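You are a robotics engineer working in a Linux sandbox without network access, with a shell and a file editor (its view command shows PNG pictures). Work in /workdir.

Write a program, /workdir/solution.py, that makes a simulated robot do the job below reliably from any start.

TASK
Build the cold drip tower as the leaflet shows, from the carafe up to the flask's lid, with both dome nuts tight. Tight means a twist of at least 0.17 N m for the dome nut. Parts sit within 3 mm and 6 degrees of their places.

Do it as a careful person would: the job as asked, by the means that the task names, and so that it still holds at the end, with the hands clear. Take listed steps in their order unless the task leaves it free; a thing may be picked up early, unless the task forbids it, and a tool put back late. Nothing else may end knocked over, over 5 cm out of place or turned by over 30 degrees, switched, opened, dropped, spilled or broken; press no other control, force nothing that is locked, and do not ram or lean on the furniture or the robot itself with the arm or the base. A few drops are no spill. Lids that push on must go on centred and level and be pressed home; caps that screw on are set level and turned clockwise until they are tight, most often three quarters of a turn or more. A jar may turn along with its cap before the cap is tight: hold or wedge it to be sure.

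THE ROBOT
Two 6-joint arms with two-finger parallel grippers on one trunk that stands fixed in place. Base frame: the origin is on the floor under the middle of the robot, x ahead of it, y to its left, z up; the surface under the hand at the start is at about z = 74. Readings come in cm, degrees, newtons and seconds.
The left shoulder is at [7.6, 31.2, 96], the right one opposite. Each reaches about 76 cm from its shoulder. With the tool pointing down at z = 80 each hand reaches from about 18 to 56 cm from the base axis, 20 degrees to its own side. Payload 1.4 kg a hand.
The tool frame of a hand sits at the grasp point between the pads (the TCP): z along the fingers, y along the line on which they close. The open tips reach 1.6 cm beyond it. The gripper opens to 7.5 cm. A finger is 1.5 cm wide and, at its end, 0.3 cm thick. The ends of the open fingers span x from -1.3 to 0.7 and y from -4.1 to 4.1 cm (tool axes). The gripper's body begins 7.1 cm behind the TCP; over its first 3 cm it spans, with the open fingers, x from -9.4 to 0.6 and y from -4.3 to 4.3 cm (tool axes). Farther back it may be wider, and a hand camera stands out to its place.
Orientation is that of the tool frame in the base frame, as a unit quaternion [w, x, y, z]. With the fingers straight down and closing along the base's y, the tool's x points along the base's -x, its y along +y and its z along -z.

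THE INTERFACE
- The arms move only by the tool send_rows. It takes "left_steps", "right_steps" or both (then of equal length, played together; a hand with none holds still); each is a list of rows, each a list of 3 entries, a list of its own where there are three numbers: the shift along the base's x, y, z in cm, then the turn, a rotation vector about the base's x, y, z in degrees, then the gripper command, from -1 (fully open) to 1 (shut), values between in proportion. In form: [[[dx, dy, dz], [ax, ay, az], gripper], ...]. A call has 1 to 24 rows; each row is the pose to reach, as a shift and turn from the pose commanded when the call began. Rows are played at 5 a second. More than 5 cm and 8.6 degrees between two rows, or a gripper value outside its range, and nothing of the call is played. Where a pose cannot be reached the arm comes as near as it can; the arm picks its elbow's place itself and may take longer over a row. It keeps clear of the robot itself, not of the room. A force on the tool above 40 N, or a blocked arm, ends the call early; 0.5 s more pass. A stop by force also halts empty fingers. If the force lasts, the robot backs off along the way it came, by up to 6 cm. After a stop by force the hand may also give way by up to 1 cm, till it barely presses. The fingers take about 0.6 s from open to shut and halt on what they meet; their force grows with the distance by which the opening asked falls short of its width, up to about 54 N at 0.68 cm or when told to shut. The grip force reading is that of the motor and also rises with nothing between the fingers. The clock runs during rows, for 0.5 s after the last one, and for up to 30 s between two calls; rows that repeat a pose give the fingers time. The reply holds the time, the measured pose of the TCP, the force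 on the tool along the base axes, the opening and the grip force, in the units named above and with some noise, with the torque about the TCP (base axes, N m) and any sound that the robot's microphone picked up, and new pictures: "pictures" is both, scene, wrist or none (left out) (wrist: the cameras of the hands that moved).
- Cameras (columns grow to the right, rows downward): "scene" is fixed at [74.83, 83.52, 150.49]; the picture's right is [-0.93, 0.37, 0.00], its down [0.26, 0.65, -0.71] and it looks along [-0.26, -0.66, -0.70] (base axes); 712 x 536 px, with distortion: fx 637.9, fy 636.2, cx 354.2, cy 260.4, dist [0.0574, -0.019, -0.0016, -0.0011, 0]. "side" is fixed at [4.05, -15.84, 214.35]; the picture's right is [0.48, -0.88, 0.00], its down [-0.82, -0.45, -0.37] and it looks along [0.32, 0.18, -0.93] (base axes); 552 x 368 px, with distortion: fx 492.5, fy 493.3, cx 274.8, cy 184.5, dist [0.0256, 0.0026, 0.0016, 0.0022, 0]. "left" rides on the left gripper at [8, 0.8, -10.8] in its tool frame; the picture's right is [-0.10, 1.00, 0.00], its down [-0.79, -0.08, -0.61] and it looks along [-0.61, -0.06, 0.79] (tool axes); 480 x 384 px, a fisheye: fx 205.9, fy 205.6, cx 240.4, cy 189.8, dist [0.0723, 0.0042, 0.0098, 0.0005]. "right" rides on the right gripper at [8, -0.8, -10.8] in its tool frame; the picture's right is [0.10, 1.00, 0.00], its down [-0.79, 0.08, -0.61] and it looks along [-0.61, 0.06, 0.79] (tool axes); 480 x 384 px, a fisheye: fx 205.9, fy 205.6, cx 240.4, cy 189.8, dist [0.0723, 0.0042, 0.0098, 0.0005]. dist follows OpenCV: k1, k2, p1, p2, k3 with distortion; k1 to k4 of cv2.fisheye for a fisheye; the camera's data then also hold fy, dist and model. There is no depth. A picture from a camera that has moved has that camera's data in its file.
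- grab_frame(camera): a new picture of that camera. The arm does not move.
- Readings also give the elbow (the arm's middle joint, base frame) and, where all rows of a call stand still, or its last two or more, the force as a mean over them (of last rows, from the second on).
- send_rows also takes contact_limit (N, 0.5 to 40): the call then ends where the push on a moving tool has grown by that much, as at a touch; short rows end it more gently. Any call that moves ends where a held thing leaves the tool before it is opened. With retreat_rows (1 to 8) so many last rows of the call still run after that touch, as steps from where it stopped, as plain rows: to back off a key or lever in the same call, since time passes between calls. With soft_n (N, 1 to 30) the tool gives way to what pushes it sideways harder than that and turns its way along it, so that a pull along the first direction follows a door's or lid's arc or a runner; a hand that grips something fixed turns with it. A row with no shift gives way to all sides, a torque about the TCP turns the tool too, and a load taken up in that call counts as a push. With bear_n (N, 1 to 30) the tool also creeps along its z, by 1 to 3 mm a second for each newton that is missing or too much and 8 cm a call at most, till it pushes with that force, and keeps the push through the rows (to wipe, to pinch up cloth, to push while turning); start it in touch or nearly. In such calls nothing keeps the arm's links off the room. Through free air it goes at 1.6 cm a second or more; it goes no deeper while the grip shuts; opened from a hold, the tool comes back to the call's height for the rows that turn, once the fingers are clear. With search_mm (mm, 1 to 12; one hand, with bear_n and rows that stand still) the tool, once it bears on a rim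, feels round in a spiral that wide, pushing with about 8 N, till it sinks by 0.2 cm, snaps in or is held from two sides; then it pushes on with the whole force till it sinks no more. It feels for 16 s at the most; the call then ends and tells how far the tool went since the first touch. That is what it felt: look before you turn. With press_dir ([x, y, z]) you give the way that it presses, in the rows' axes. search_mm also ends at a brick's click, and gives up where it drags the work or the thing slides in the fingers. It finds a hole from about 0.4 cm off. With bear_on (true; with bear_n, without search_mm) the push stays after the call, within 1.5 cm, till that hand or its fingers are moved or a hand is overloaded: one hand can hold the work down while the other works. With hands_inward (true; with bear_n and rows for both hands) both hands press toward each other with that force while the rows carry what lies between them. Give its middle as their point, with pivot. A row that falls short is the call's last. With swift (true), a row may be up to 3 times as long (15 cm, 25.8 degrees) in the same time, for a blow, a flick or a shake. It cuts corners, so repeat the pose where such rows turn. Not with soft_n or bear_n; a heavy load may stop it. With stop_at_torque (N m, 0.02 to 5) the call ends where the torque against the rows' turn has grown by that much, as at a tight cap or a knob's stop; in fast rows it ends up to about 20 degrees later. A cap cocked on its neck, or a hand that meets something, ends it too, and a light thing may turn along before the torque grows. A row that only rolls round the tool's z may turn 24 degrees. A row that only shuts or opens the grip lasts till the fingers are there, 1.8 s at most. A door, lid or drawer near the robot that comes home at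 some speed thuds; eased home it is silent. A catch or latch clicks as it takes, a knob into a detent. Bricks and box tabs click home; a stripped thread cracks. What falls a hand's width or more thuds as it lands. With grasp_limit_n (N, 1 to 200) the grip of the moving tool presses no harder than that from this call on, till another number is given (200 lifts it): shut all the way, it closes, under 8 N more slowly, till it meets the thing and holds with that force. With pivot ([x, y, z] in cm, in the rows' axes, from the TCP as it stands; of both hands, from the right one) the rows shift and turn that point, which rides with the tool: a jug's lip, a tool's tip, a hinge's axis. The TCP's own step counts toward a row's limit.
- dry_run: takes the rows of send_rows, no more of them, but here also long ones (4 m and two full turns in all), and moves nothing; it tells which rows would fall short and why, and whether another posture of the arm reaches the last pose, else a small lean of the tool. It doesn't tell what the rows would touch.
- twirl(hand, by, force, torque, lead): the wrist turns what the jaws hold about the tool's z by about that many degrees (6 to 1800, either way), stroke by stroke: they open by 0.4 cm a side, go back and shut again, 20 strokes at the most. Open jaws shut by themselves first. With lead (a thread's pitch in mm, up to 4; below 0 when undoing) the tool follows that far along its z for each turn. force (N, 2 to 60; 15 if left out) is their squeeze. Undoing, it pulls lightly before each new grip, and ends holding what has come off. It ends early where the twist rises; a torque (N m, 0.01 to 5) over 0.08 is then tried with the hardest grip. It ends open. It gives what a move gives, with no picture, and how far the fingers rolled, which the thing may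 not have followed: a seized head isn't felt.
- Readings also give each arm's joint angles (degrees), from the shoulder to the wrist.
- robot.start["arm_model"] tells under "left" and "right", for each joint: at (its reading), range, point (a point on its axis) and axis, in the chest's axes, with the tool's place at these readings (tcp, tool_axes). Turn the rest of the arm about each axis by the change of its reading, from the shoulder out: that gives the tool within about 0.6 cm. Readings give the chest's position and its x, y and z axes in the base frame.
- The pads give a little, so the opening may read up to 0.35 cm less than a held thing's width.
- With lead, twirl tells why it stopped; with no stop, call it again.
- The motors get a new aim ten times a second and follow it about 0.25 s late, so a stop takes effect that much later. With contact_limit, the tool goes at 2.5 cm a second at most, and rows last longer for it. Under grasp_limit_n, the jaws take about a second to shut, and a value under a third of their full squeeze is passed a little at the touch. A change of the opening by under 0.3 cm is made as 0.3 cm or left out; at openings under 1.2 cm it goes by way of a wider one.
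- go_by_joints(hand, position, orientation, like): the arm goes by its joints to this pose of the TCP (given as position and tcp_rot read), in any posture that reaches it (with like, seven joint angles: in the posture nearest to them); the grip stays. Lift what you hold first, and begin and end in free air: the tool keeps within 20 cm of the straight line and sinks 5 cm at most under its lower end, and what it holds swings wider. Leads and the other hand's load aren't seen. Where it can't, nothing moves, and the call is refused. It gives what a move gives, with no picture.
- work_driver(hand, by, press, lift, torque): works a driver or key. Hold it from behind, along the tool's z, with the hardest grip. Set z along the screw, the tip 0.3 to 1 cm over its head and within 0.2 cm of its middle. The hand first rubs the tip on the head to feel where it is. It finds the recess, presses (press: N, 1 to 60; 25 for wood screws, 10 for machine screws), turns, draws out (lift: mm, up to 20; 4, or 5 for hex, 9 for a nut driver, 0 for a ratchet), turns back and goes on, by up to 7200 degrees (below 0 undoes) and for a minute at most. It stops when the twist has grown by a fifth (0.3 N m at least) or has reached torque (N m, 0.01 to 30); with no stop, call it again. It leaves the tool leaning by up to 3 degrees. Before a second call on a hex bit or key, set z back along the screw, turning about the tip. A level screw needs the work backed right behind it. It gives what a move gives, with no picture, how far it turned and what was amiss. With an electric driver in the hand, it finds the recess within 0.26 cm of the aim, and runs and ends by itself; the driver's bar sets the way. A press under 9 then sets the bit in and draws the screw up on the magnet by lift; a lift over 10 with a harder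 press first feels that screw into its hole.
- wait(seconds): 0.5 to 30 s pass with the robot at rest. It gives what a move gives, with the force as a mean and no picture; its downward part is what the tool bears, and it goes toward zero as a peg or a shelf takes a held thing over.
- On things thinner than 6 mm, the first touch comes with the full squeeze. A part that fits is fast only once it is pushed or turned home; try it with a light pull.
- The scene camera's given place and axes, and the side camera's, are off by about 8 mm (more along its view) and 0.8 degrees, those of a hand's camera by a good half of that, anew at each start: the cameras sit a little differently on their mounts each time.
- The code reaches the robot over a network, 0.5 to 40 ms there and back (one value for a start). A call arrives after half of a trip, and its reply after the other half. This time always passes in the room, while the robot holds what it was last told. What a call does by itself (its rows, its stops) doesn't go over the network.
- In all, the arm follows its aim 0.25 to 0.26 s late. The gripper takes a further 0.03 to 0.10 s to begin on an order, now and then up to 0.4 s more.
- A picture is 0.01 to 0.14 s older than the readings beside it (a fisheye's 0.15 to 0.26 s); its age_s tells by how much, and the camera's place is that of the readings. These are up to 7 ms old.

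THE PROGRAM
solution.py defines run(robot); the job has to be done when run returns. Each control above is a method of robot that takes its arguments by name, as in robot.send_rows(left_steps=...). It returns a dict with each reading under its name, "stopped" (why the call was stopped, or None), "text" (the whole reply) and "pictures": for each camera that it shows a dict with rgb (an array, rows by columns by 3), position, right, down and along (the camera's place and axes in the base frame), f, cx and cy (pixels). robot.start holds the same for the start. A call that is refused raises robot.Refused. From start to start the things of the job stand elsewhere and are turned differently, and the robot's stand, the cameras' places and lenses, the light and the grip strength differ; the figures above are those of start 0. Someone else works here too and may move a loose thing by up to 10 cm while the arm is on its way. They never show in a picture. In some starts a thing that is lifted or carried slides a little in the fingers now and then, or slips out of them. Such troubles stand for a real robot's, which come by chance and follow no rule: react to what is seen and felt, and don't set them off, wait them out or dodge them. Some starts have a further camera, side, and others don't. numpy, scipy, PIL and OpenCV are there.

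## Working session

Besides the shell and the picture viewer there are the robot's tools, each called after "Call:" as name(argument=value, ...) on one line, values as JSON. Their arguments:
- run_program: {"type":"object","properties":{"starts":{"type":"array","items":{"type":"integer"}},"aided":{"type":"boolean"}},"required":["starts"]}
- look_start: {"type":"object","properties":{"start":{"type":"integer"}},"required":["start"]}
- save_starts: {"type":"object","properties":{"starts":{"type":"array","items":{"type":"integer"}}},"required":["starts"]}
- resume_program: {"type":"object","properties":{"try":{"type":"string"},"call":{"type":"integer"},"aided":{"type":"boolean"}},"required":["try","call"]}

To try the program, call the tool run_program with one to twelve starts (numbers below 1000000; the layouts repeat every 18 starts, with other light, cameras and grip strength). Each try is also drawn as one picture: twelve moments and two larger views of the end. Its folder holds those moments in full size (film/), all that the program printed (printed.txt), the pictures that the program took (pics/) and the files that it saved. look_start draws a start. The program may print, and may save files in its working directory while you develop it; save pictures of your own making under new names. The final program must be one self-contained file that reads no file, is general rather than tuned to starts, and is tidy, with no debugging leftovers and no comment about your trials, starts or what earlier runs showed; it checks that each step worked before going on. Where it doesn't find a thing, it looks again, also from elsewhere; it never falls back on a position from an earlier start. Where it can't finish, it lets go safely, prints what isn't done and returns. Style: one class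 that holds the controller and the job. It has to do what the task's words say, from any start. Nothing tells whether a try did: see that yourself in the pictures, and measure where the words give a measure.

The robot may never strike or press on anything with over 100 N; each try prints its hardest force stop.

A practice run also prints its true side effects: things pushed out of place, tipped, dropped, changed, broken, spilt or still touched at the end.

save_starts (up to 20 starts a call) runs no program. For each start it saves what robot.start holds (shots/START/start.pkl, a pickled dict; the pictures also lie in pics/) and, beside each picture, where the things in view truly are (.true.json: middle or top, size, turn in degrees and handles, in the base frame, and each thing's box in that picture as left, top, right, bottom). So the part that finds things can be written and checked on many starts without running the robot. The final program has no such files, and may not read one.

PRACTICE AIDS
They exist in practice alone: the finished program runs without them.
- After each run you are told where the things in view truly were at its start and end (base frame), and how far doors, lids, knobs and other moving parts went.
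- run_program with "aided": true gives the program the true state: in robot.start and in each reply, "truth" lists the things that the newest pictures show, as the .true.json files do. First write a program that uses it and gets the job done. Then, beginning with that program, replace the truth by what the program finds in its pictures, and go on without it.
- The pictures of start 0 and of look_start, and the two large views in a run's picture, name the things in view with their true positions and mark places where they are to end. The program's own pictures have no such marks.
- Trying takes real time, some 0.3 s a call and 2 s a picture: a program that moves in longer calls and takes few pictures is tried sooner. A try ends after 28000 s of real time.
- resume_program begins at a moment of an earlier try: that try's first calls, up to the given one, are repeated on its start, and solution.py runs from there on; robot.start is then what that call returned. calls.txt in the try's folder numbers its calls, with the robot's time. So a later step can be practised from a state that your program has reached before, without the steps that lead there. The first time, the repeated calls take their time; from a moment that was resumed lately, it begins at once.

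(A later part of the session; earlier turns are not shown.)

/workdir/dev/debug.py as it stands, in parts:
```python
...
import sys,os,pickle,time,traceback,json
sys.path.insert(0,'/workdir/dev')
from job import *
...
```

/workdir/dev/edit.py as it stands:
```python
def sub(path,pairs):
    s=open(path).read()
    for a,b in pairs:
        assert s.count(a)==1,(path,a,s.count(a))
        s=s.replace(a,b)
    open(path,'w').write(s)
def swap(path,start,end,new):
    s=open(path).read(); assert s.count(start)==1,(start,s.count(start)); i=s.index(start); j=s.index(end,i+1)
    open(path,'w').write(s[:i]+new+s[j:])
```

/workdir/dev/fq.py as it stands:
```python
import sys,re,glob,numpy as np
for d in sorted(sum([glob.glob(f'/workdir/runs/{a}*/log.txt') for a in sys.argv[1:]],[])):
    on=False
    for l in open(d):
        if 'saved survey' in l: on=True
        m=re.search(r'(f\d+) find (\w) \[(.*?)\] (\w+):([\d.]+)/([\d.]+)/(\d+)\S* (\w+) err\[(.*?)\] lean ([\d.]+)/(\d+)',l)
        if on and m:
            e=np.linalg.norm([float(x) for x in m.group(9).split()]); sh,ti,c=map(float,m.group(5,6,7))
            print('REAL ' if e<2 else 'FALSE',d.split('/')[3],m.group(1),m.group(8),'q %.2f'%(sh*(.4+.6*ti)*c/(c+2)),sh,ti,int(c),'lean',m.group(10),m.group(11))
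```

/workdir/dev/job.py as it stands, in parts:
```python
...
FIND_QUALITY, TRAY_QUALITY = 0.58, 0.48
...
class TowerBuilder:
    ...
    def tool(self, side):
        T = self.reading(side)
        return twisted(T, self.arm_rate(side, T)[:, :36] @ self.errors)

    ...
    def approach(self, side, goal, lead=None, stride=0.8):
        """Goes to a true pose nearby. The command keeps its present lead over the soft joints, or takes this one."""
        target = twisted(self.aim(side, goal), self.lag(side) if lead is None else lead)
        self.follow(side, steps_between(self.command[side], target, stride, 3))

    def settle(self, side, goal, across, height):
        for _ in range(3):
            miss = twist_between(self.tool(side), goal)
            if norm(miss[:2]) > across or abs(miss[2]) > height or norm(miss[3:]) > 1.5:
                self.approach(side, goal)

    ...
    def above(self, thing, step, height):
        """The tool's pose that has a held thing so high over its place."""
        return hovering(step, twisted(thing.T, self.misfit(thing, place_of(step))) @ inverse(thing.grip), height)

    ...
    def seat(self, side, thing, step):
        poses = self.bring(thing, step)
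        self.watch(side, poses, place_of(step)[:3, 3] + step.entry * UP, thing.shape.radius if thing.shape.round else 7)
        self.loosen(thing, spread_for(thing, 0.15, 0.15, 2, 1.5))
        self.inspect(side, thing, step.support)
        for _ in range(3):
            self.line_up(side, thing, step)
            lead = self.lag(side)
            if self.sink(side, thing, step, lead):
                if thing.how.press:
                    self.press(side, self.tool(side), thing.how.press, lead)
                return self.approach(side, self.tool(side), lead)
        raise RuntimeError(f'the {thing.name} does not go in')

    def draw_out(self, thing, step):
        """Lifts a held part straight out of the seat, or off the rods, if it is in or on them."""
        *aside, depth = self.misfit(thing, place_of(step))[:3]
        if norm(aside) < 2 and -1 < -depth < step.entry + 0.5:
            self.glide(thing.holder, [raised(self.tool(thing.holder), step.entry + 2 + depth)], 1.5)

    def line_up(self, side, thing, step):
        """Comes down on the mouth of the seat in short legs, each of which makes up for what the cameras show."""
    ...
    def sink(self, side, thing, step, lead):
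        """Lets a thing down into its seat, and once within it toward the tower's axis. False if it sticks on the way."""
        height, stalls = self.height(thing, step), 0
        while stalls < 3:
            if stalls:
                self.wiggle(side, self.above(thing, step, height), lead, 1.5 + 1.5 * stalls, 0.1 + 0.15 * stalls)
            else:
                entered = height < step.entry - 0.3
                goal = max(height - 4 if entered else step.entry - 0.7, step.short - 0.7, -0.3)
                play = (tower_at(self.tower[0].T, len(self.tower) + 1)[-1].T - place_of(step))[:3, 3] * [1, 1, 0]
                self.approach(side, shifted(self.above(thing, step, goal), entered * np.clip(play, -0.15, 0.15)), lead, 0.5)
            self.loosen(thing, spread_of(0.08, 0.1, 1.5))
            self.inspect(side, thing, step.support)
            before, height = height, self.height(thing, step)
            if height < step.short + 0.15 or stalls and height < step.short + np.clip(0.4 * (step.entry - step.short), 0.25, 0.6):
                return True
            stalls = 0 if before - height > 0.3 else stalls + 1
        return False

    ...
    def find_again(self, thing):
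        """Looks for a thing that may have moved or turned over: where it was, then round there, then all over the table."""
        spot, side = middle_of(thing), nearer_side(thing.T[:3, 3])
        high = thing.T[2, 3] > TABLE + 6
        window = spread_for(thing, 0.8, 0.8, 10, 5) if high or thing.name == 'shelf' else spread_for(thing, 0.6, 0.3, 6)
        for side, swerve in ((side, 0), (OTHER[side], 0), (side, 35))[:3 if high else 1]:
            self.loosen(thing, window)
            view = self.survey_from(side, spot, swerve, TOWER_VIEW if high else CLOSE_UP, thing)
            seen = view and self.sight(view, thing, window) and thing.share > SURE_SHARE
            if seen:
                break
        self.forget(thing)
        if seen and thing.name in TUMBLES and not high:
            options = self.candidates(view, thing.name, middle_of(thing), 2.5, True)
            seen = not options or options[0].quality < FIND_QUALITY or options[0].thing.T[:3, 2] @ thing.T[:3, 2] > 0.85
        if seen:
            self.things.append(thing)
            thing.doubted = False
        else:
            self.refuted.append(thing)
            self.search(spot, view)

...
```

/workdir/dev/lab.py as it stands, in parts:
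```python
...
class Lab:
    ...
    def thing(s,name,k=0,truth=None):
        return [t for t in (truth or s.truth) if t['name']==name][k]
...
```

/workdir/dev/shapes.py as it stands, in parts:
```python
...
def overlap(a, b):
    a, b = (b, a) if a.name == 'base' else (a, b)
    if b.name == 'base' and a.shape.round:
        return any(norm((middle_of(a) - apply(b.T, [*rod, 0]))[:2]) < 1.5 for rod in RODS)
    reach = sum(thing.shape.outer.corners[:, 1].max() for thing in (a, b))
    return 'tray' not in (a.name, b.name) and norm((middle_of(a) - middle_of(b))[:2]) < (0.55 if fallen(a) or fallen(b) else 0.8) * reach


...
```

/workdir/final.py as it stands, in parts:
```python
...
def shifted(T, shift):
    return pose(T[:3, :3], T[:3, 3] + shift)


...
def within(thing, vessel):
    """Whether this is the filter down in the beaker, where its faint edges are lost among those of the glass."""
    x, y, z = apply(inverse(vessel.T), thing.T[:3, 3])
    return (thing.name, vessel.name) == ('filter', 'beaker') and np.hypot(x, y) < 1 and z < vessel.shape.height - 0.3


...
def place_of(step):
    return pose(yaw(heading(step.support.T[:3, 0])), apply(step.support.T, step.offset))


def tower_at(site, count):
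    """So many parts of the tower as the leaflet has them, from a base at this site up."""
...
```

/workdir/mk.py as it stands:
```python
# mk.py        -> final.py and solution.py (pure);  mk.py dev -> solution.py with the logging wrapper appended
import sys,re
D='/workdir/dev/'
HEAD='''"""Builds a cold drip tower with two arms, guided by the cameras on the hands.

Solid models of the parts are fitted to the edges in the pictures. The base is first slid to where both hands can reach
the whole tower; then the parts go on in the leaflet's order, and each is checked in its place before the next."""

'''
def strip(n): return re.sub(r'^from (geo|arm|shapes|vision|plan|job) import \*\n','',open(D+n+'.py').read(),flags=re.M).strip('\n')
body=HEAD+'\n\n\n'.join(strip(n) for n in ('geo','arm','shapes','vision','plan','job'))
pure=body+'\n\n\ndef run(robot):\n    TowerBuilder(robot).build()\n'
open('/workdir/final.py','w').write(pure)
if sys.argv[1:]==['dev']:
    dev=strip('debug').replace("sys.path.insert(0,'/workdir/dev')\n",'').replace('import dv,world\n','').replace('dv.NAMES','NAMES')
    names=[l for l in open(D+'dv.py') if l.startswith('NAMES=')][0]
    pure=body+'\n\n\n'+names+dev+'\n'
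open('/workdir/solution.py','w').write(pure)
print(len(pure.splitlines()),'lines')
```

```bash
cd /workdir/dev; cat > /tmp/e.py <<'E'
import sys; sys.path.insert(0,'/workdir/dev')
from edit import *
sub('/workdir/dev/job.py',[
("""            seen = not options or options[0].quality < FIND_QUALITY or options[0].thing.T[:3, 2] @ thing.T[:3, 2] > 0.85
""","""            seen = not options or options[0].quality < FIND_QUALITY or options[0].thing.T[:3, 2] @ thing.T[:3, 2] > 0.85
            seen = seen and not overlap(thing, self.tower[0])
"""),
])
E
python3 /tmp/e.py; cat acc.py | head -40; python3 acc.py 063
```

```text
import json,glob,sys,numpy as np
np.set_printoptions(precision=2,suppress=True,linewidth=200)
from dv import NAMES
SUP=dict(carafe='base',collar='carafe',shelf1='base',beaker='shelf1',filter='beaker',dish='beaker',shelf2='base',valve='shelf2',seal='valve',flask='seal',lid='flask')
rows={}
for f in sorted(sum([glob.glob(f'/workdir/runs/{p}*/final.json') for p in sys.argv[1:]],[])):
    if 'tower is built' not in open(f.replace('final.json','printed.txt')).read(): continue
    T=json.load(open(f)); P={}
    for x in sorted(T,key=lambda x:x['centre'][2]):
        n=NAMES.get(x['name'])
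        if n=='shelf': n='shelf2' if 'shelf1' in P else 'shelf1'
        if n: P[n]=x
    out=[]
    for n,s in SUP.items():
        if n in P and s in P:
            d=np.array(P[n]['centre'])-P[s]['centre']; e=np.array(P[n]['centre'])-P['base']['centre']
            rows.setdefault(n,[]).append([*d[:2],*e[:2],P[n]['centre'][2],P[n]['tilt']]); out.append(f'{n[:4]} {np.hypot(*d[:2]):.2f}/{np.hypot(*e[:2]):.2f}')
    print(f.split('/')[-2],' '.join(out))
for n,r in rows.items():
    r=np.array(r); print(n,'mean',r.mean(0),'max sup %.2f base %.2f'%(np.hypot(r[:,0],r[:,1]).max(),np.hypot(r[:,2],r[:,3]).max()),'z',r[:,4].min(),r[:,4].max(),'tilt',r[:,5].max())
063_start1010 cara 0.00/0.00 coll 0.10/0.10 shel 0.10/0.10 beak 0.10/0.14 filt 0.22/0.30 dish 0.10/0.10 shel 0.10/0.10 valv 0.00/0.10 seal 0.00/0.10 flas 0.00/0.10 lid 0.10/0.14
063_start200 cara 0.00/0.00 coll 0.10/0.10 shel 0.14/0.14 beak 0.10/0.10 filt 0.20/0.22 dish 0.10/0.20 shel 0.10/0.10 valv 0.14/0.10 seal 0.00/0.10 flas 0.00/0.10 lid 0.10/0.14
063_start201 cara 0.10/0.10 coll 0.10/0.14 shel 0.00/0.00 beak 0.14/0.14 filt 0.10/0.10 dish 0.14/0.20 shel 0.00/0.00 valv 0.00/0.00 seal 0.00/0.00 flas 0.00/0.00 lid 0.10/0.10
063_start202 cara 0.14/0.14 coll 0.00/0.14 shel 0.00/0.00 beak 0.14/0.14 filt 0.00/0.14 dish 0.10/0.10 shel 0.00/0.00 valv 0.00/0.00 seal 0.00/0.00 flas 0.10/0.10 lid 0.10/0.00
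063_start203 cara 0.00/0.00 coll 0.14/0.14 shel 0.00/0.00 beak 0.00/0.00 filt 0.14/0.14 dish 0.10/0.10 shel 0.00/0.00 valv 0.00/0.00 seal 0.10/0.10 flas 0.10/0.20 lid 0.10/0.22
063_start204 cara 0.00/0.00 coll 0.10/0.10 shel 0.10/0.10 beak 0.14/0.10 filt 0.10/0.20 dish 0.10/0.20 shel 0.00/0.00 valv 0.00/0.00 seal 0.00/0.00 flas 0.00/0.00 lid 0.00/0.00
063_start206 cara 0.00/0.00 coll 0.14/0.14 shel 0.10/0.10 beak 0.00/0.10 filt 0.22/0.32 dish 0.10/0.20 shel 0.10/0.10 valv 0.14/0.10 seal 0.10/0.00 flas 0.14/0.14 lid 0.10/0.10
063_start208 cara 0.00/0.00 coll 0.00/0.00 shel 0.10/0.10 beak 0.14/0.22 filt 0.14/0.10 dish 0.14/0.30 shel 0.10/0.10 valv 0.00/0.10 seal 0.10/0.14 flas 0.10/0.10 lid 0.00/0.10
063_start212 cara 0.10/0.10 coll 0.14/0.10 shel 0.10/0.10 beak 0.14/0.10 filt 0.10/0.14 dish 0.14/0.10 shel 0.10/0.10 valv 0.14/0.10 seal 0.00/0.10 flas 0.10/0.14 lid 0.10/0.22
063_start214 cara 0.00/0.00 coll 0.00/0.00 shel 0.10/0.10 beak 0.00/0.10 filt 0.10/0.14 dish 0.10/0.14 shel 0.10/0.10 valv 0.00/0.10 seal 0.00/0.10 flas 0.10/0.14 lid 0.14/0.20
carafe mean [ 0.01 -0.01  0.01 -0.01 79.9   0.  ] max sup 0.14 base 0.14 z 79.9 79.9 tilt 0.0
collar mean [ 0.04 -0.04  0.05 -0.05 84.4   0.  ] max sup 0.14 base 0.14 z 84.4 84.4 tilt 0.0
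shelf1 mean [ 0.   -0.02  0.   -0.02 88.1   0.  ] max sup 0.14 base 0.14 z 88.1 88.1 tilt 0.0
beaker mean [ 0.02 -0.    0.02 -0.02 91.1   0.  ] max sup 0.14 base 0.22 z 91.1 91.1 tilt 0.0
filter mean [ 0.02 -0.02  0.04 -0.04 91.4   0.  ] max sup 0.22 base 0.32 z 91.4 91.4 tilt 0.0
dish mean [ 0.06 -0.01  0.08 -0.03 94.9   0.  ] max sup 0.14 base 0.30 z 94.9 94.9 tilt 0.0
shelf2 mean [ 0.03  0.03  0.03  0.03 99.8   0.  ] max sup 0.10 base 0.10 z 99.8 99.8 tilt 0.0
valve mean [ -0.01   0.01   0.02   0.04 100.2    0.  ] max sup 0.14 base 0.10 z 100.2 100.2 tilt 0.0
seal mean [  0.01  -0.     0.03   0.04 101.93   0.4 ] max sup 0.10 base 0.14 z 101.9 102.0 tilt 2.0
flask mean [ -0.01   0.04   0.02   0.08 105.92   0.4 ] max sup 0.14 base 0.20 z 105.9 106.0 tilt 2.0
lid mean [ -0.03  -0.    -0.01   0.08 111.53   0.4 ] max sup 0.14 base 0.22 z 111.5 111.6 tilt 2.0
```

```bash
cd /workdir; for r in runs/063_* ; do echo -n "$(basename $r | cut -c10-): "; sed -n '/seat filter/,/== saved/p' $r/log.txt | grep "  miss" | tail -3 | sed 's/.*miss//; s/ F .*//; s/  */ /g; s/\[ /[/g' | awk '{printf "%s %s %s > %s %s %s || ",$1,$2,$3,$(NF-3),$(NF-2),$(NF-1)}'; echo; done; grep -n "filter=" dev/plan.py
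```

```text
1010: [0.16 0.02 -0.68 > [-0.1 -0. 0.57] || [0.16 0.03 -0.01 > [-0.1 -0. -0.03] || [0.11 0.07 -0.01 > [-0.2 -0.1 -0.13] || 
200: [0.01 -0.2 -0.83 > [-0. 0.1 0.77] || [-0.06 -0.14 -0.04 > [0.1 0.1 -0.03] || [-0.03 -0.06 -0.04 > [0.1 0.1 -0.13] || 
201: [0.14 -0.15 -0.56 > [-0.11 0.1 0.47] || [0.02 -0.07 -0.05 > [-0. 0.1 -0.03] || [0.03 -0.05 -0.04 > [-0.1 0.1 -0.13] || 
202: [0. 0.01 -0.5 > [-0.01 0. 0.37] || [-0.01 0.01 -0.04 > [-0.01 0. -0.03] || [0. 0.01 -0.02 > [-0.01 0. -0.13] || 
203: [0.15 0.03 -1.05 > [-0.1 -0.01 0.97] || [0.17 0.03 -0.09 > [-0.1 -0.01 -0.03] || [0.08 0.04 -0.09 > [-0.1 -0.01 -0.13] || 
204: [0.05 -0.08 -0.47 > [-0.11 0.1 0.27] || [0.08 -0.09 -0. > [-0.1 -0. -0.03] || [0.02 -0.06 -0.01 > [-0. -0. -0.13] || 
205: [0.2 -0.05 -1.09 > [-0.2 -0. 0.97] || [0.2 -0.03 -0.04 > [-0.2 -0. -0.03] || [0.12 -0.04 -0.08 > [-0.1 0.1 -0.13] || 
206: [-0.1 0.02 -1.16 > [0.09 -0. 1.07] || [-0.05 0.01 -0.03 > [-0.01 -0. -0.03] || [-0.05 0.02 -0.02 > [0.09 -0.1 -0.13] || 
208: [0.19 -0.04 -0.46 > [-0.1 -0.01 0.37] || [0.15 -0.01 -0.04 > [-0.1 -0.11 -0.03] || [0.09 0.03 -0.03 > [-0.1 -0.11 -0.13] || 
210: [0.12 0.03 -0.5 > [-0.1 -0.11 0.37] || [0.12 0.02 -0.02 > [-0.1 -0.11 -0.03] || [0.08 0.03 -0.01 > [-0.1 -0.11 -0.13] || 
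212: [0.09 -0.09 -0.72 > [-0.1 -0. 0.57] || [0.01 -0.03 -0.05 > [-0. -0. -0.03] || [0.01 -0.01 -0.05 > [-0. -0. -0.13] || 
214: [0.03 -0.07 -0.84 > [0.12 0.1 0.77] || [-0.01 -0.04 -0.07 > [0.12 0.1 -0.03] || [0.04 -0.05 -0.04 > [0.11 0.1 -0.13] || 
204:    filter=handling(1.38, (3.2,), (26, 32, 20), 20, 5.5, rise=3.5, slack=0.6),
217:              dish=(5.8, 1.15), filter=(4.74, 0.3), seal=(3.52, 0.7), lid=(5.88, 1.0), valve=(4.96, 3.05), nut=(2.4, 0.6))
```

```bash
cd /workdir; python3 mk.py dev
```

```text
2870 lines
```

```bash
cd /workdir/dev; cat > /tmp/e.py <<'E'
import sys; sys.path.insert(0,'/workdir/dev')
from edit import *
sub('/workdir/dev/job.py',[
("""                return self.approach(side, self.tool(side), lead)
        raise RuntimeError(f'the {thing.name} does not go in')
""","""                self.approach(side, self.tool(side), lead)
                if within(thing, step.support):
                    self.settle(side, shifted(self.above(thing, step, 0), self.toward_axis(step) / 2), 0.08, 0.3)
                return
        raise RuntimeError(f'the {thing.name} does not go in')

    def toward_axis(self, step):
        \"\"\"The shift, within a seat's play, that makes up for what stands off the tower's axis below it.\"\"\"
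        return np.clip((tower_at(self.tower[0].T, len(self.tower) + 1)[-1].T - place_of(step))[:3, 3] * [1, 1, 0], -0.15, 0.15)
"""),
("""                play = (tower_at(self.tower[0].T, len(self.tower) + 1)[-1].T - place_of(step))[:3, 3] * [1, 1, 0]
                self.approach(side, shifted(self.above(thing, step, goal), entered * np.clip(play, -0.15, 0.15)), lead, 0.5)
""","""                self.approach(side, shifted(self.above(thing, step, goal), entered * self.toward_axis(step)), lead, 0.5)
"""),
])
E
python3 /tmp/e.py; cd ..; python3 mk.py dev; python3 -c "
import numpy as np
print([*np.arange(26-20, -94+8, -38), -94], [*np.arange(26-20, 26, -38), -94])"; python3 -m pyflakes final.py 2>&1 | head
```

```text
2876 lines
[np.int64(6), np.int64(-32), np.int64(-70), -94] [-94]
python3.13: No module named pyflakes
```

Call:
run_program(starts=[216,217,218,219,220,221,222,223,224,225,226,227], aided=true)

```text
start 216: the program ran to its end; ended at 1239 s after 841 calls; force stops 0; side effects: none; picture: runs/064_start216/film.png
truly, at the start (base frame, cm): drip tower base middle [52.6, 10.1, 87.8], turned -18.0 degrees; small carafe middle [56.6, 52.0, 78.7], turned -83.0 degrees; drip collar middle [48.2, 51.8, 75.5], turned 81.0 degrees; tower shelf middle [60.3, -12.4, 76.1], turned 69.0 degrees; tower shelf middle [49.7, -18.9, 76.2], turned -89.0 degrees; spacer tube middle [42.2, -9.0, 79.6], turned -89.0 degrees; spacer tube middle [42.7, -29.0, 79.6], turned -89.0 degrees; grounds beaker middle [57.6, 43.6, 78.0], turned -83.0 degrees; stem filter middle [48.2, 42.4, 76.7], turned -83.0 degrees; spreader dish middle [49.2, 34.0, 75.2], turned -83.0 degrees; drip valve middle [41.0, -19.1, 76.4], turned -89.0 degrees; flask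 seal middle [38.2, 45.8, 75.5], turned -83.0 degrees; water flask middle [58.6, 35.1, 79.1], turned -83.0 degrees; flask lid middle [39.3, 36.8, 75.9], turned -83.0 degrees; dome nut middle [36.6, -11.7, 75.6], turned 91.0 degrees; dome nut middle [37.0, -26.7, 75.6], turned 91.0 degrees
truly, at the end (base frame, cm): drip tower base middle [39.8, 5.7, 87.8], turned -85.0 degrees; small carafe middle [39.7, 5.7, 79.9], turned -86.0 degrees; drip collar middle [39.8, 5.6, 84.4], turned 6.0 degrees; tower shelf middle [39.8, 5.7, 99.8], turned 95.0 degrees; tower shelf middle [39.9, 5.7, 88.1], turned -85.0 degrees; spacer tube middle [39.1, 13.4, 93.9], turned -94.0 degrees; spacer tube middle [40.5, -2.1, 93.9], turned -54.0 degrees; grounds beaker middle [39.9, 5.6, 91.1], turned -63.0 degrees; stem filter middle [39.9, 5.6, 91.4], turned -141.0 degrees; spreader dish middle [39.9, 5.7, 94.9], turned -102.0 degrees; drip valve middle [39.8, 5.8, 100.2], turned -89.0 degrees; flask seal middle [39.8, 5.8, 101.9], turned -139.0 degrees; water flask middle [39.9, 5.8, 105.9], turned -122.0 degrees; flask lid middle [39.9, 5.7, 111.5], turned -126.0 degrees; dome nut middle [39.1, 13.4, 101.6], turned 71.0 degrees; dome nut middle [40.5, -2.1, 101.6], turned 98.0 degrees
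The tower is built.
parts 15 wall 3146 cpu 176

start 217: the program ran to its end; ended at 1235 s after 854 calls; force stops 0; side effects: none; picture: runs/064_start217/film.png
truly, at the start (base frame, cm): drip tower base middle [44.9, 5.9, 87.8], turned -33.0 degrees; small carafe middle [52.7, 45.9, 78.7], turned -94.0 degrees; drip collar middle [43.2, 46.5, 75.5], turned -94.0 degrees; tower shelf middle [57.0, -20.7, 76.1], turned -80.0 degrees; tower shelf middle [46.1, -24.1, 76.2], turned -91.0 degrees; spacer tube middle [39.0, -14.0, 79.6], turned -91.0 degrees; spacer tube middle [38.8, -34.0, 79.6], turned -91.0 degrees; grounds beaker middle [52.1, 37.4, 78.0], turned -94.0 degrees; stem filter middle [45.0, 39.1, 76.7], turned -112.0 degrees; spreader dish middle [42.1, 29.5, 75.2], turned -94.0 degrees; drip valve middle [37.4, -24.0, 76.4], turned -91.0 degrees; flask seal middle [33.5, 43.1, 75.5], turned -94.0 degrees; water flask middle [51.6, 29.0, 79.1], turned -94.0 degrees; flask lid middle [32.9, 34.1, 75.9], turned -94.0 degrees; dome nut middle [33.3, -16.4, 75.6], turned 89.0 degrees; dome nut middle [33.2, -31.4, 75.6], turned 89.0 degrees
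truly, at the end (base frame, cm): drip tower base middle [38.8, 4.2, 87.8], turned -5.0 degrees; small carafe middle [38.8, 4.3, 79.9], turned 179.0 degrees; drip collar middle [38.8, 4.3, 84.4], turned -131.0 degrees; tower shelf middle [38.9, 4.3, 99.8], turned -5.0 degrees; tower shelf middle [38.8, 4.3, 88.1], turned -5.0 degrees; spacer tube middle [46.6, 3.5, 93.9], turned -84.0 degrees; spacer tube middle [31.1, 5.0, 93.9], turned -17.0 degrees; grounds beaker middle [38.9, 4.2, 91.1], turned -151.0 degrees; stem filter middle [38.8, 4.2, 91.4], turned -175.0 degrees; spreader dish middle [38.9, 4.3, 94.9], turned 169.0 degrees; drip valve middle [38.9, 4.3, 100.2], turned -35.0 degrees; flask seal middle [39.0, 4.3, 101.9], turned -179.0 degrees; water flask middle [39.0, 4.3, 105.9], turned -128.0 degrees; flask lid middle [39.0, 4.4, 111.5], turned 175.0 degrees; dome nut middle [46.6, 3.5, 101.6], turned 61.0 degrees; dome nut middle [31.0, 4.9, 101.6], turned 150.0 degrees
Setback: stopped in row 6 (left hand): the held thing left the tool; the commanded pose is now the measured one
The tower is built.
parts 15 wall 3124 cpu 157

start 218: the program ran to its end; ended at 1312 s after 943 calls; force stops 0; side effects: none; picture: runs/064_start218/film.png
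truly, at the start (base frame, cm): drip tower base middle [38.2, 8.0, 87.8], turned -140.0 degrees; small carafe middle [43.7, 44.9, 78.7], turned -95.0 degrees; drip collar middle [34.2, 45.8, 75.5], turned -95.0 degrees; tower shelf middle [48.9, -17.4, 76.1], turned -111.0 degrees; tower shelf middle [35.4, -20.7, 76.2], turned 82.0 degrees; spacer tube middle [29.6, -13.9, 79.6], turned -94.0 degrees; spacer tube middle [28.3, -33.8, 79.6], turned -94.0 degrees; grounds beaker middle [43.0, 36.5, 78.0], turned -95.0 degrees; stem filter middle [32.3, 39.0, 76.7], turned 59.0 degrees; spreader dish middle [32.8, 28.8, 75.2], turned -95.0 degrees; drip valve middle [27.5, -23.7, 76.4], turned -94.0 degrees; flask seal middle [24.4, 42.6, 75.5], turned -95.0 degrees; water flask middle [42.2, 28.0, 79.1], turned -95.0 degrees; flask lid middle [23.6, 33.6, 75.9], turned -95.0 degrees; dome nut middle [23.8, -16.0, 75.6], turned 86.0 degrees; dome nut middle [22.8, -31.0, 75.6], turned 86.0 degrees
truly, at the end (base frame, cm): drip tower base middle [38.0, 4.8, 87.8], turned -172.0 degrees; small carafe middle [38.0, 4.8, 79.9], turned -144.0 degrees; drip collar middle [38.0, 4.7, 84.4], turned -152.0 degrees; tower shelf middle [37.9, 4.9, 88.1], turned 8.0 degrees; tower shelf middle [38.0, 4.8, 99.8], turned -172.0 degrees; spacer tube middle [45.7, 5.9, 93.9], turned -138.0 degrees; spacer tube middle [30.3, 3.7, 93.9], turned 14.0 degrees; grounds beaker middle [38.0, 4.8, 91.1], turned -136.0 degrees; stem filter middle [38.0, 4.7, 91.4], turned -29.0 degrees; spreader dish middle [38.0, 4.8, 94.9], turned 139.0 degrees; drip valve middle [38.0, 4.7, 100.2], turned -121.0 degrees; flask seal middle [38.0, 4.7, 101.9], turned 132.0 degrees; water flask middle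 [38.0, 4.7, 105.9], turned -129.0 degrees; flask lid middle [38.0, 4.7, 111.5], turned 133.0 degrees; dome nut middle [45.7, 6.0, 101.6], turned 129.0 degrees; dome nut middle [30.3, 3.7, 101.6], turned 29.0 degrees
Setback: the carafe is not in the hand as it should be
Setback: stopped in row 6 (right hand): the held thing left the tool; the commanded pose is now the measured one
The tower is built.
parts 15 wall 3302 cpu 210

start 219: the program ran to its end; ended at 1148 s after 798 calls; force stops 0; side effects: none; picture: runs/064_start219/film.png
truly, at the start (base frame, cm): drip tower base middle [62.8, 3.7, 87.8], turned 0.0 degrees; small carafe middle [62.7, 40.1, 78.7], turned -89.0 degrees; drip collar middle [53.2, 39.8, 75.5], turned -89.0 degrees; tower shelf middle [67.8, -36.5, 76.0], turned 93.0 degrees; tower shelf middle [55.2, -29.1, 76.2], turned -90.0 degrees; spacer tube middle [48.0, -19.1, 79.6], turned -90.0 degrees; spacer tube middle [48.0, -39.1, 79.6], turned -90.0 degrees; grounds beaker middle [62.9, 31.6, 78.0], turned -89.0 degrees; stem filter middle [54.1, 30.1, 76.7], turned 95.0 degrees; spreader dish middle [53.6, 22.8, 75.2], turned -89.0 degrees; drip valve middle [46.5, -29.1, 76.4], turned -90.0 degrees; flask seal middle [43.8, 35.6, 75.5], turned -89.0 degrees; water flask middle [63.1, 23.1, 79.1], turned -89.0 degrees; flask lid middle [44.0, 26.6, 75.9], turned -89.0 degrees; dome nut middle [42.3, -21.6, 75.6], turned 90.0 degrees; dome nut middle [42.3, -36.6, 75.6], turned 90.0 degrees
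truly, at the end (base frame, cm): drip tower base middle [44.3, 1.8, 87.8], turned 84.0 degrees; small carafe middle [44.3, 1.8, 79.9], turned -91.0 degrees; drip collar middle [44.4, 1.8, 84.4], turned -112.0 degrees; tower shelf middle [44.4, 1.9, 99.8], turned 84.0 degrees; tower shelf middle [44.3, 1.9, 88.1], turned -96.0 degrees; spacer tube middle [43.6, -5.9, 93.9], turned -75.0 degrees; spacer tube middle [45.2, 9.6, 93.9], turned -28.0 degrees; grounds beaker middle [44.3, 1.9, 91.1], turned -67.0 degrees; stem filter middle [44.4, 1.8, 91.4], turned 68.0 degrees; spreader dish middle [44.4, 1.8, 94.9], turned -107.0 degrees; drip valve middle [44.3, 1.8, 100.2], turned -54.0 degrees; flask seal middle [44.3, 1.8, 102.0], turned -135.0 degrees; water flask middle [44.3, 1.8, 106.0], turned -115.0 degrees; flask lid middle [44.2, 1.7, 111.6], turned -116.0 degrees; dome nut middle [45.2, 9.6, 101.6], turned 83.0 degrees; dome nut middle [43.5, -5.9, 101.6], turned 104.0 degrees
The tower is built.
parts 15 wall 2829 cpu 147

start 220: the program ran to its end; ended at 1247 s after 741 calls; force stops 0; side effects: none; picture: runs/064_start220/film.png
truly, at the start (base frame, cm): drip tower base middle [43.0, 4.6, 87.8], turned 84.0 degrees; small carafe middle [46.5, 45.6, 78.7], turned -89.0 degrees; drip collar middle [37.0, 45.5, 75.5], turned -89.0 degrees; tower shelf middle [54.3, -20.3, 75.9], turned 100.0 degrees; tower shelf middle [41.3, -23.1, 76.2], turned -89.0 degrees; spacer tube middle [33.9, -13.3, 79.6], turned -89.0 degrees; spacer tube middle [34.3, -33.3, 79.6], turned -89.0 degrees; grounds beaker middle [46.7, 37.1, 78.0], turned -89.0 degrees; stem filter middle [37.2, 37.0, 76.7], turned -89.0 degrees; spreader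 dish middle [37.3, 28.5, 75.2], turned -89.0 degrees; drip valve middle [32.6, -23.3, 76.4], turned -89.0 degrees; flask seal middle [27.6, 41.3, 75.5], turned -89.0 degrees; water flask middle [46.8, 28.6, 79.1], turned -89.0 degrees; flask lid middle [27.7, 32.3, 75.9], turned -89.0 degrees; dome nut middle [28.2, -15.9, 75.6], turned 91.0 degrees; dome nut middle [28.6, -30.9, 75.6], turned 91.0 degrees
truly, at the end (base frame, cm): drip tower base middle [39.7, 4.7, 87.8], turned 0.0 degrees; small carafe middle [39.7, 4.7, 79.9], turned -173.0 degrees; drip collar middle [39.8, 4.7, 84.4], turned -161.0 degrees; tower shelf middle [39.7, 4.7, 99.8], turned 180.0 degrees; tower shelf middle [39.6, 4.8, 88.1], turned 0.0 degrees; spacer tube middle [47.5, 4.7, 93.9], turned -122.0 degrees; spacer tube middle [31.9, 4.8, 93.9], turned -17.0 degrees; grounds beaker middle [39.6, 4.8, 91.1], turned -141.0 degrees; stem filter middle [39.6, 5.0, 91.4], turned -164.0 degrees; spreader dish middle [39.6, 4.8, 94.9], turned 154.0 degrees; drip valve middle [32.6, -23.4, 76.4], turned -89.0 degrees; flask seal middle [27.6, 41.3, 75.5], turned -89.0 degrees; water flask middle [46.8, 28.6, 79.1], turned -89.0 degrees; flask lid middle [27.7, 32.3, 75.9], turned -89.0 degrees; dome nut middle [47.5, 4.7, 102.2], turned 17.0 degrees; dome nut middle [28.5, -31.0, 75.6], turned 91.0 degrees
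Setback: the fingers have slid off the nut
Setback: the fingers have slid off the nut
Setback: stopped in row 6 (left hand): the held thing left the tool; the commanded pose is now the measured one
Setback: cannot find: nut
Setback: cannot find: nut
Setback: cannot find: nut
Setback: cannot find: nut
Stopped: cannot find: nut. Not done: nut, nut, valve, seal, flask, lid
parts 9 wall 2416 cpu 409

start 221: the program ran to its end; ended at 1177 s after 828 calls; force stops 0; side effects: none; picture: runs/064_start221/film.png
truly, at the start (base frame, cm): drip tower base middle [38.7, 12.9, 87.8], turned -148.0 degrees; small carafe middle [43.2, 50.1, 78.7], turned -95.0 degrees; drip collar middle [33.8, 51.0, 75.5], turned -95.0 degrees; tower shelf middle [48.0, -14.7, 76.1], turned -73.0 degrees; tower shelf middle [36.8, -18.6, 76.2], turned -87.0 degrees; spacer tube middle [29.1, -9.0, 79.6], turned -87.0 degrees; spacer tube middle [30.1, -28.9, 79.6], turned -87.0 degrees; grounds beaker middle [41.1, 42.5, 78.0], turned -24.0 degrees; stem filter middle [33.0, 42.6, 76.7], turned -95.0 degrees; spreader dish middle [32.2, 34.1, 75.2], turned -95.0 degrees; drip valve middle [28.1, -19.0, 76.4], turned -87.0 degrees; flask seal middle [23.9, 47.9, 75.5], turned -95.0 degrees; water flask middle [41.6, 33.2, 79.1], turned -95.0 degrees; flask lid middle [23.1, 39.0, 75.9], turned -95.0 degrees; dome nut middle [23.5, -11.8, 75.6], turned 93.0 degrees; dome nut middle [24.3, -26.7, 75.6], turned 93.0 degrees
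truly, at the end (base frame, cm): drip tower base middle [38.1, 6.5, 87.8], turned -177.0 degrees; small carafe middle [38.2, 6.5, 79.9], turned -138.0 degrees; drip collar middle [38.3, 6.4, 84.4], turned -134.0 degrees; tower shelf middle [38.1, 6.6, 99.8], turned 3.0 degrees; tower shelf middle [38.1, 6.5, 88.1], turned 3.0 degrees; spacer tube middle [30.3, 6.2, 93.9], turned -114.0 degrees; spacer tube middle [46.0, 7.0, 93.9], turned 13.0 degrees; grounds beaker middle [38.1, 6.5, 91.1], turned -91.0 degrees; stem filter middle [38.1, 6.5, 91.4], turned -163.0 degrees; spreader dish middle [38.2, 6.5, 94.9], turned -129.0 degrees; drip valve middle [38.1, 6.7, 100.2], turned -121.0 degrees; flask seal middle [38.1, 6.7, 102.0], turned 112.0 degrees; water flask middle [38.1, 6.7, 106.0], turned -133.0 degrees; flask lid middle [38.0, 6.7, 111.6], turned 112.0 degrees; dome nut middle [30.3, 6.1, 101.6], turned 27.0 degrees; dome nut middle [45.9, 7.0, 101.6], turned 124.0 degrees
Setback: the lid is not where it was
The tower is built.
parts 15 wall 2919 cpu 152

start 222: the program ran to its end; ended at 1230 s after 826 calls; force stops 0; side effects: none; picture: runs/064_start222/film.png
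truly, at the start (base frame, cm): drip tower base middle [50.1, 11.4, 87.8], turned -142.0 degrees; small carafe middle [57.6, 49.7, 78.7], turned -88.0 degrees; drip collar middle [48.1, 49.3, 75.5], turned -88.0 degrees; tower shelf middle [64.1, -21.1, 76.1], turned -98.0 degrees; tower shelf middle [52.2, -18.9, 76.2], turned -98.0 degrees; spacer tube middle [46.4, -8.0, 79.6], turned -98.0 degrees; spacer tube middle [43.6, -27.8, 79.6], turned -98.0 degrees; grounds beaker middle [57.9, 41.2, 78.0], turned -88.0 degrees; stem filter middle [46.8, 41.0, 76.7], turned 152.0 degrees; spreader dish middle [48.8, 32.3, 75.2], turned -88.0 degrees; drip valve middle [43.5, -17.7, 76.4], turned -98.0 degrees; flask seal middle [38.8, 44.9, 75.5], turned -88.0 degrees; water flask middle [58.3, 32.7, 79.1], turned -88.0 degrees; flask lid middle [39.1, 35.9, 75.9], turned -88.0 degrees; dome nut middle [40.4, -9.7, 75.6], turned 82.0 degrees; dome nut middle [38.3, -24.5, 75.6], turned 82.0 degrees
truly, at the end (base frame, cm): drip tower base middle [38.8, 9.7, 87.8], turned -94.0 degrees; small carafe middle [38.9, 9.7, 79.9], turned -88.0 degrees; drip collar middle [39.0, 9.8, 84.4], turned -96.0 degrees; tower shelf middle [38.8, 9.7, 99.8], turned -94.0 degrees; tower shelf middle [38.8, 9.7, 88.1], turned -94.0 degrees; spacer tube middle [39.4, 17.4, 93.9], turned -127.0 degrees; spacer tube middle [38.3, 1.9, 93.9], turned -67.0 degrees; grounds beaker middle [38.8, 9.8, 91.1], turned -66.0 degrees; stem filter middle [38.9, 9.8, 91.4], turned 113.0 degrees; spreader dish middle [38.8, 9.8, 94.9], turned -171.0 degrees; drip valve middle [38.9, 9.7, 100.2], turned -71.0 degrees; flask seal middle [38.9, 9.7, 101.9], turned -150.0 degrees; water flask middle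 [38.9, 9.6, 105.9], turned -124.0 degrees; flask lid middle [38.9, 9.6, 111.5], turned -132.0 degrees; dome nut middle [38.3, 1.9, 101.6], turned 62.0 degrees; dome nut middle [39.4, 17.4, 101.6], turned 89.0 degrees
The tower is built.
parts 15 wall 3016 cpu 192

start 223: the program ran to its end; ended at 1193 s after 820 calls; force stops 0; side effects: none; picture: runs/064_start223/film.png
truly, at the start (base frame, cm): drip tower base middle [62.3, 8.3, 87.8], turned 147.0 degrees; small carafe middle [63.8, 44.7, 78.7], turned -90.0 degrees; drip collar middle [54.3, 44.7, 75.5], turned -90.0 degrees; tower shelf middle [69.4, -19.0, 75.9], turned -92.0 degrees; tower shelf middle [56.1, -23.0, 76.2], turned -92.0 degrees; spacer tube middle [49.3, -12.7, 79.6], turned -92.0 degrees; spacer tube middle [48.5, -32.7, 79.6], turned -92.0 degrees; grounds beaker middle [63.8, 36.2, 78.0], turned -90.0 degrees; stem filter middle [52.7, 38.4, 76.7], turned -84.0 degrees; spreader dish middle [54.3, 27.7, 75.2], turned -90.0 degrees; drip valve middle [47.4, -22.6, 76.4], turned -92.0 degrees; flask seal middle [44.8, 40.7, 75.5], turned -90.0 degrees; water flask middle [63.8, 27.7, 79.1], turned -90.0 degrees; flask lid middle [44.8, 31.7, 75.9], turned -90.0 degrees; dome nut middle [43.5, -15.0, 75.6], turned 88.0 degrees; dome nut middle [42.9, -30.0, 75.6], turned 88.0 degrees
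truly, at the end (base frame, cm): drip tower base middle [45.5, 2.7, 87.8], turned 89.0 degrees; small carafe middle [45.5, 2.6, 79.9], turned -83.0 degrees; drip collar middle [45.6, 2.6, 84.4], turned -62.0 degrees; tower shelf middle [45.5, 2.6, 99.8], turned -91.0 degrees; tower shelf middle [45.5, 2.6, 88.1], turned -91.0 degrees; spacer tube middle [45.4, -5.1, 93.9], turned -114.0 degrees; spacer tube middle [45.6, 10.4, 93.9], turned -48.0 degrees; grounds beaker middle [45.6, 2.6, 91.1], turned -66.0 degrees; stem filter middle [45.6, 2.8, 91.4], turned -117.0 degrees; spreader dish middle [45.6, 2.6, 94.9], turned -120.0 degrees; drip valve middle [45.5, 2.6, 100.2], turned -56.0 degrees; flask seal middle [45.5, 2.6, 102.0], turned -134.0 degrees; water flask middle [45.4, 2.6, 106.0], turned -116.0 degrees; flask lid middle [45.4, 2.7, 111.6], turned -125.0 degrees; dome nut middle [45.6, 10.5, 101.6], turned 74.0 degrees; dome nut middle [45.3, -5.1, 101.6], turned 91.0 degrees
The tower is built.
parts 15 wall 3013 cpu 161

start 224: the program ran to its end; ended at 1158 s after 815 calls; force stops 0; side effects: none; picture: runs/064_start224/film.png
truly, at the start (base frame, cm): drip tower base middle [46.7, 6.1, 87.8], turned -109.0 degrees; small carafe middle [47.5, 45.4, 78.7], turned -94.0 degrees; drip collar middle [38.0, 46.1, 75.5], turned -94.0 degrees; tower shelf middle [54.0, -27.9, 75.8], turned 74.0 degrees; tower shelf middle [40.7, -23.4, 76.2], turned -96.0 degrees; spacer tube middle [34.6, -12.7, 79.6], turned -96.0 degrees; spacer tube middle [32.4, -32.5, 79.6], turned -96.0 degrees; grounds beaker middle [46.8, 36.9, 78.0], turned -94.0 degrees; stem filter middle [38.9, 36.8, 76.7], turned 12.0 degrees; spreader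 dish middle [36.7, 29.2, 75.2], turned -94.0 degrees; drip valve middle [32.0, -22.4, 76.4], turned -96.0 degrees; flask seal middle [28.2, 42.9, 75.5], turned -94.0 degrees; water flask middle [46.2, 28.5, 79.1], turned -94.0 degrees; flask lid middle [27.6, 33.9, 75.9], turned -94.0 degrees; dome nut middle [28.7, -14.5, 75.6], turned 84.0 degrees; dome nut middle [27.0, -29.4, 75.6], turned 84.0 degrees
truly, at the end (base frame, cm): drip tower base middle [41.0, 4.9, 87.8], turned -99.0 degrees; small carafe middle [41.1, 4.9, 79.9], turned -89.0 degrees; drip collar middle [41.2, 4.8, 84.4], turned -108.0 degrees; tower shelf middle [41.1, 4.9, 99.8], turned 81.0 degrees; tower shelf middle [41.0, 4.8, 88.1], turned -99.0 degrees; spacer tube middle [42.3, 12.5, 93.9], turned -99.0 degrees; spacer tube middle [39.8, -2.9, 93.9], turned -1.0 degrees; grounds beaker middle [41.2, 4.8, 91.1], turned -77.0 degrees; stem filter middle [41.2, 4.9, 91.4], turned -22.0 degrees; spreader dish middle [41.3, 4.8, 94.9], turned -122.0 degrees; drip valve middle [41.0, 4.9, 100.2], turned -124.0 degrees; flask seal middle [41.0, 4.9, 101.9], turned 146.0 degrees; water flask middle [41.0, 4.9, 105.9], turned -126.0 degrees; flask lid middle [41.1, 4.9, 111.5], turned 145.0 degrees; dome nut middle [42.3, 12.6, 101.6], turned 97.0 degrees; dome nut middle [39.7, -2.8, 101.6], turned 8.0 degrees
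The tower is built.
parts 15 wall 2974 cpu 155

start 225: the program ran to its end; ended at 1213 s after 833 calls; force stops 0; side effects: none; picture: runs/064_start225/film.png
truly, at the start (base frame, cm): drip tower base middle [38.5, 12.9, 87.8], turned -113.0 degrees; small carafe middle [47.4, 52.1, 78.7], turned -90.0 degrees; drip collar middle [40.0, 51.4, 75.5], turned -88.0 degrees; tower shelf middle [52.3, -17.4, 76.1], turned 102.0 degrees; tower shelf middle [40.6, -19.8, 76.2], turned -96.0 degrees; spacer tube middle [34.5, -9.1, 79.6], turned -96.0 degrees; spacer tube middle [32.4, -29.0, 79.6], turned -96.0 degrees; grounds beaker middle [47.4, 43.6, 78.0], turned -90.0 degrees; stem filter middle [37.9, 43.6, 76.7], turned -90.0 degrees; spreader dish middle [38.0, 35.1, 75.2], turned -90.0 degrees; drip valve middle [32.0, -18.9, 76.4], turned -96.0 degrees; flask seal middle [28.4, 48.0, 75.5], turned -90.0 degrees; water flask middle [47.5, 35.1, 79.1], turned -90.0 degrees; flask lid middle [28.5, 39.0, 75.9], turned -90.0 degrees; dome nut middle [28.6, -11.0, 75.6], turned 84.0 degrees; dome nut middle [27.0, -25.9, 75.6], turned 84.0 degrees
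truly, at the end (base frame, cm): drip tower base middle [38.2, 5.5, 87.8], turned -175.0 degrees; small carafe middle [38.2, 5.5, 79.9], turned -170.0 degrees; drip collar middle [38.2, 5.4, 84.4], turned -144.0 degrees; tower shelf middle [38.2, 5.6, 99.8], turned -175.0 degrees; tower shelf middle [38.1, 5.6, 88.1], turned 5.0 degrees; spacer tube middle [45.9, 6.1, 93.9], turned -124.0 degrees; spacer tube middle [30.4, 4.8, 93.9], turned 12.0 degrees; grounds beaker middle [38.2, 5.5, 91.1], turned -146.0 degrees; stem filter middle [38.2, 5.4, 91.4], turned -168.0 degrees; spreader dish middle [38.2, 5.5, 94.9], turned -179.0 degrees; drip valve middle [38.1, 5.6, 100.2], turned -155.0 degrees; flask seal middle [38.1, 5.6, 101.9], turned 148.0 degrees; water flask middle [38.1, 5.6, 105.9], turned -135.0 degrees; flask lid middle [38.2, 5.6, 111.5], turned 143.0 degrees; dome nut middle [46.0, 6.1, 101.6], turned 96.0 degrees; dome nut middle [30.4, 4.9, 101.6], turned 97.0 degrees
The tower is built.
parts 15 wall 3119 cpu 164

start 226: the program ran to its end; ended at 1298 s after 860 calls; force stops 0; side effects: none; picture: runs/064_start226/film.png
truly, at the start (base frame, cm): drip tower base middle [46.7, 10.6, 87.8], turned 175.0 degrees; small carafe middle [58.0, 44.0, 78.7], turned -89.0 degrees; drip collar middle [50.8, 46.4, 75.5], turned -72.0 degrees; tower shelf middle [65.3, -28.5, 75.8], turned 65.0 degrees; tower shelf middle [51.5, -23.8, 76.2], turned -90.0 degrees; spacer tube middle [44.3, -13.8, 79.6], turned -90.0 degrees; spacer tube middle [44.3, -33.8, 79.6], turned -90.0 degrees; grounds beaker middle [58.2, 35.5, 78.0], turned -89.0 degrees; stem filter middle [48.7, 35.3, 76.7], turned -89.0 degrees; spreader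 dish middle [48.9, 26.8, 75.2], turned -89.0 degrees; drip valve middle [42.8, -23.8, 76.4], turned -90.0 degrees; flask seal middle [39.1, 39.6, 75.5], turned -89.0 degrees; water flask middle [58.4, 27.0, 79.1], turned -89.0 degrees; flask lid middle [39.3, 30.6, 75.9], turned -89.0 degrees; dome nut middle [38.6, -16.3, 75.6], turned 90.0 degrees; dome nut middle [38.6, -31.3, 75.6], turned 90.0 degrees
truly, at the end (base frame, cm): drip tower base middle [39.4, 4.0, 87.8], turned 92.0 degrees; small carafe middle [39.5, 3.9, 79.9], turned -87.0 degrees; drip collar middle [39.6, 3.9, 84.4], turned -81.0 degrees; tower shelf middle [39.5, 4.0, 99.8], turned 92.0 degrees; tower shelf middle [39.4, 4.0, 88.1], turned -88.0 degrees; spacer tube middle [39.2, 11.8, 93.9], turned 61.0 degrees; spacer tube middle [39.7, -3.8, 93.9], turned -45.0 degrees; grounds beaker middle [39.4, 3.9, 91.1], turned -56.0 degrees; stem filter middle [39.6, 3.9, 91.4], turned -132.0 degrees; spreader dish middle [39.5, 3.9, 94.9], turned -115.0 degrees; drip valve middle [39.5, 4.0, 100.2], turned -56.0 degrees; flask seal middle [39.5, 4.0, 101.9], turned -141.0 degrees; water flask middle [39.5, 4.0, 105.9], turned -124.0 degrees; flask lid middle [39.4, 4.0, 111.5], turned -117.0 degrees; dome nut middle [39.1, 11.8, 101.6], turned 75.0 degrees; dome nut middle [39.7, -3.8, 101.6], turned 110.0 degrees
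Setback: stopped in row 6 (right hand): the held thing left the tool; the commanded pose is now the measured one
Setback: left hand out of reach, approached as far as the arm can
Setback: the spacer is not where it was
Setback: the spacer has to be taken in another way
The tower is built.
parts 15 wall 3168 cpu 195

start 227: the program ran to its end; ended at 1465 s after 957 calls; force stops 0; side effects: none; picture: runs/064_start227/film.png
truly, at the start (base frame, cm): drip tower base middle [49.3, 2.0, 87.8], turned 13.0 degrees; small carafe middle [58.5, 41.9, 78.7], turned -89.0 degrees; drip collar middle [47.4, 40.9, 75.5], turned -45.0 degrees; tower shelf middle [50.5, -14.0, 75.4], turned 176.0 degrees; tower shelf middle [51.7, -29.9, 76.2], turned -96.0 degrees; spacer tube middle [45.5, -19.2, 79.6], turned -96.0 degrees; spacer tube middle [43.5, -39.1, 79.6], turned -96.0 degrees; grounds beaker middle [58.7, 33.4, 78.0], turned -89.0 degrees; stem filter middle [49.2, 33.2, 76.7], turned -89.0 degrees; spreader dish middle [49.4, 24.7, 75.2], turned -89.0 degrees; drip valve middle [43.0, -29.0, 76.4], turned -96.0 degrees; flask seal middle [39.6, 37.5, 75.5], turned -89.0 degrees; water flask middle [58.9, 24.9, 79.1], turned -89.0 degrees; flask lid middle [39.8, 28.5, 75.9], turned -89.0 degrees; dome nut middle [39.6, -21.2, 75.6], turned 84.0 degrees; dome nut middle [38.1, -36.1, 75.6], turned 84.0 degrees
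truly, at the end (base frame, cm): drip tower base middle [45.1, 4.8, 87.8], turned 6.0 degrees; small carafe middle [45.1, 4.8, 79.9], turned -162.0 degrees; drip collar middle [45.1, 4.7, 84.4], turned -125.0 degrees; tower shelf middle [45.2, 4.8, 99.8], turned 5.0 degrees; tower shelf middle [45.2, 4.7, 88.1], turned 6.0 degrees; spacer tube middle [52.9, 5.5, 93.9], turned -71.0 degrees; spacer tube middle [37.4, 4.1, 93.9], turned -42.0 degrees; grounds beaker middle [45.2, 4.7, 91.1], turned -141.0 degrees; stem filter middle [45.2, 4.5, 91.4], turned -132.0 degrees; spreader dish middle [45.2, 4.6, 94.9], turned -176.0 degrees; drip valve middle [45.1, 4.8, 100.2], turned -52.0 degrees; flask seal middle [45.1, 4.8, 101.9], turned -134.0 degrees; water flask middle [45.1, 4.7, 105.9], turned -115.0 degrees; flask lid middle [45.0, 4.6, 111.5], turned -122.0 degrees; dome nut middle [52.9, 5.5, 101.6], turned 88.0 degrees; dome nut middle [37.3, 4.0, 101.6], turned 124.0 degrees
Setback: the carafe is not where it was
Setback: the seal does not go home
The tower is built.
parts 15 wall 3830 cpu 255
```

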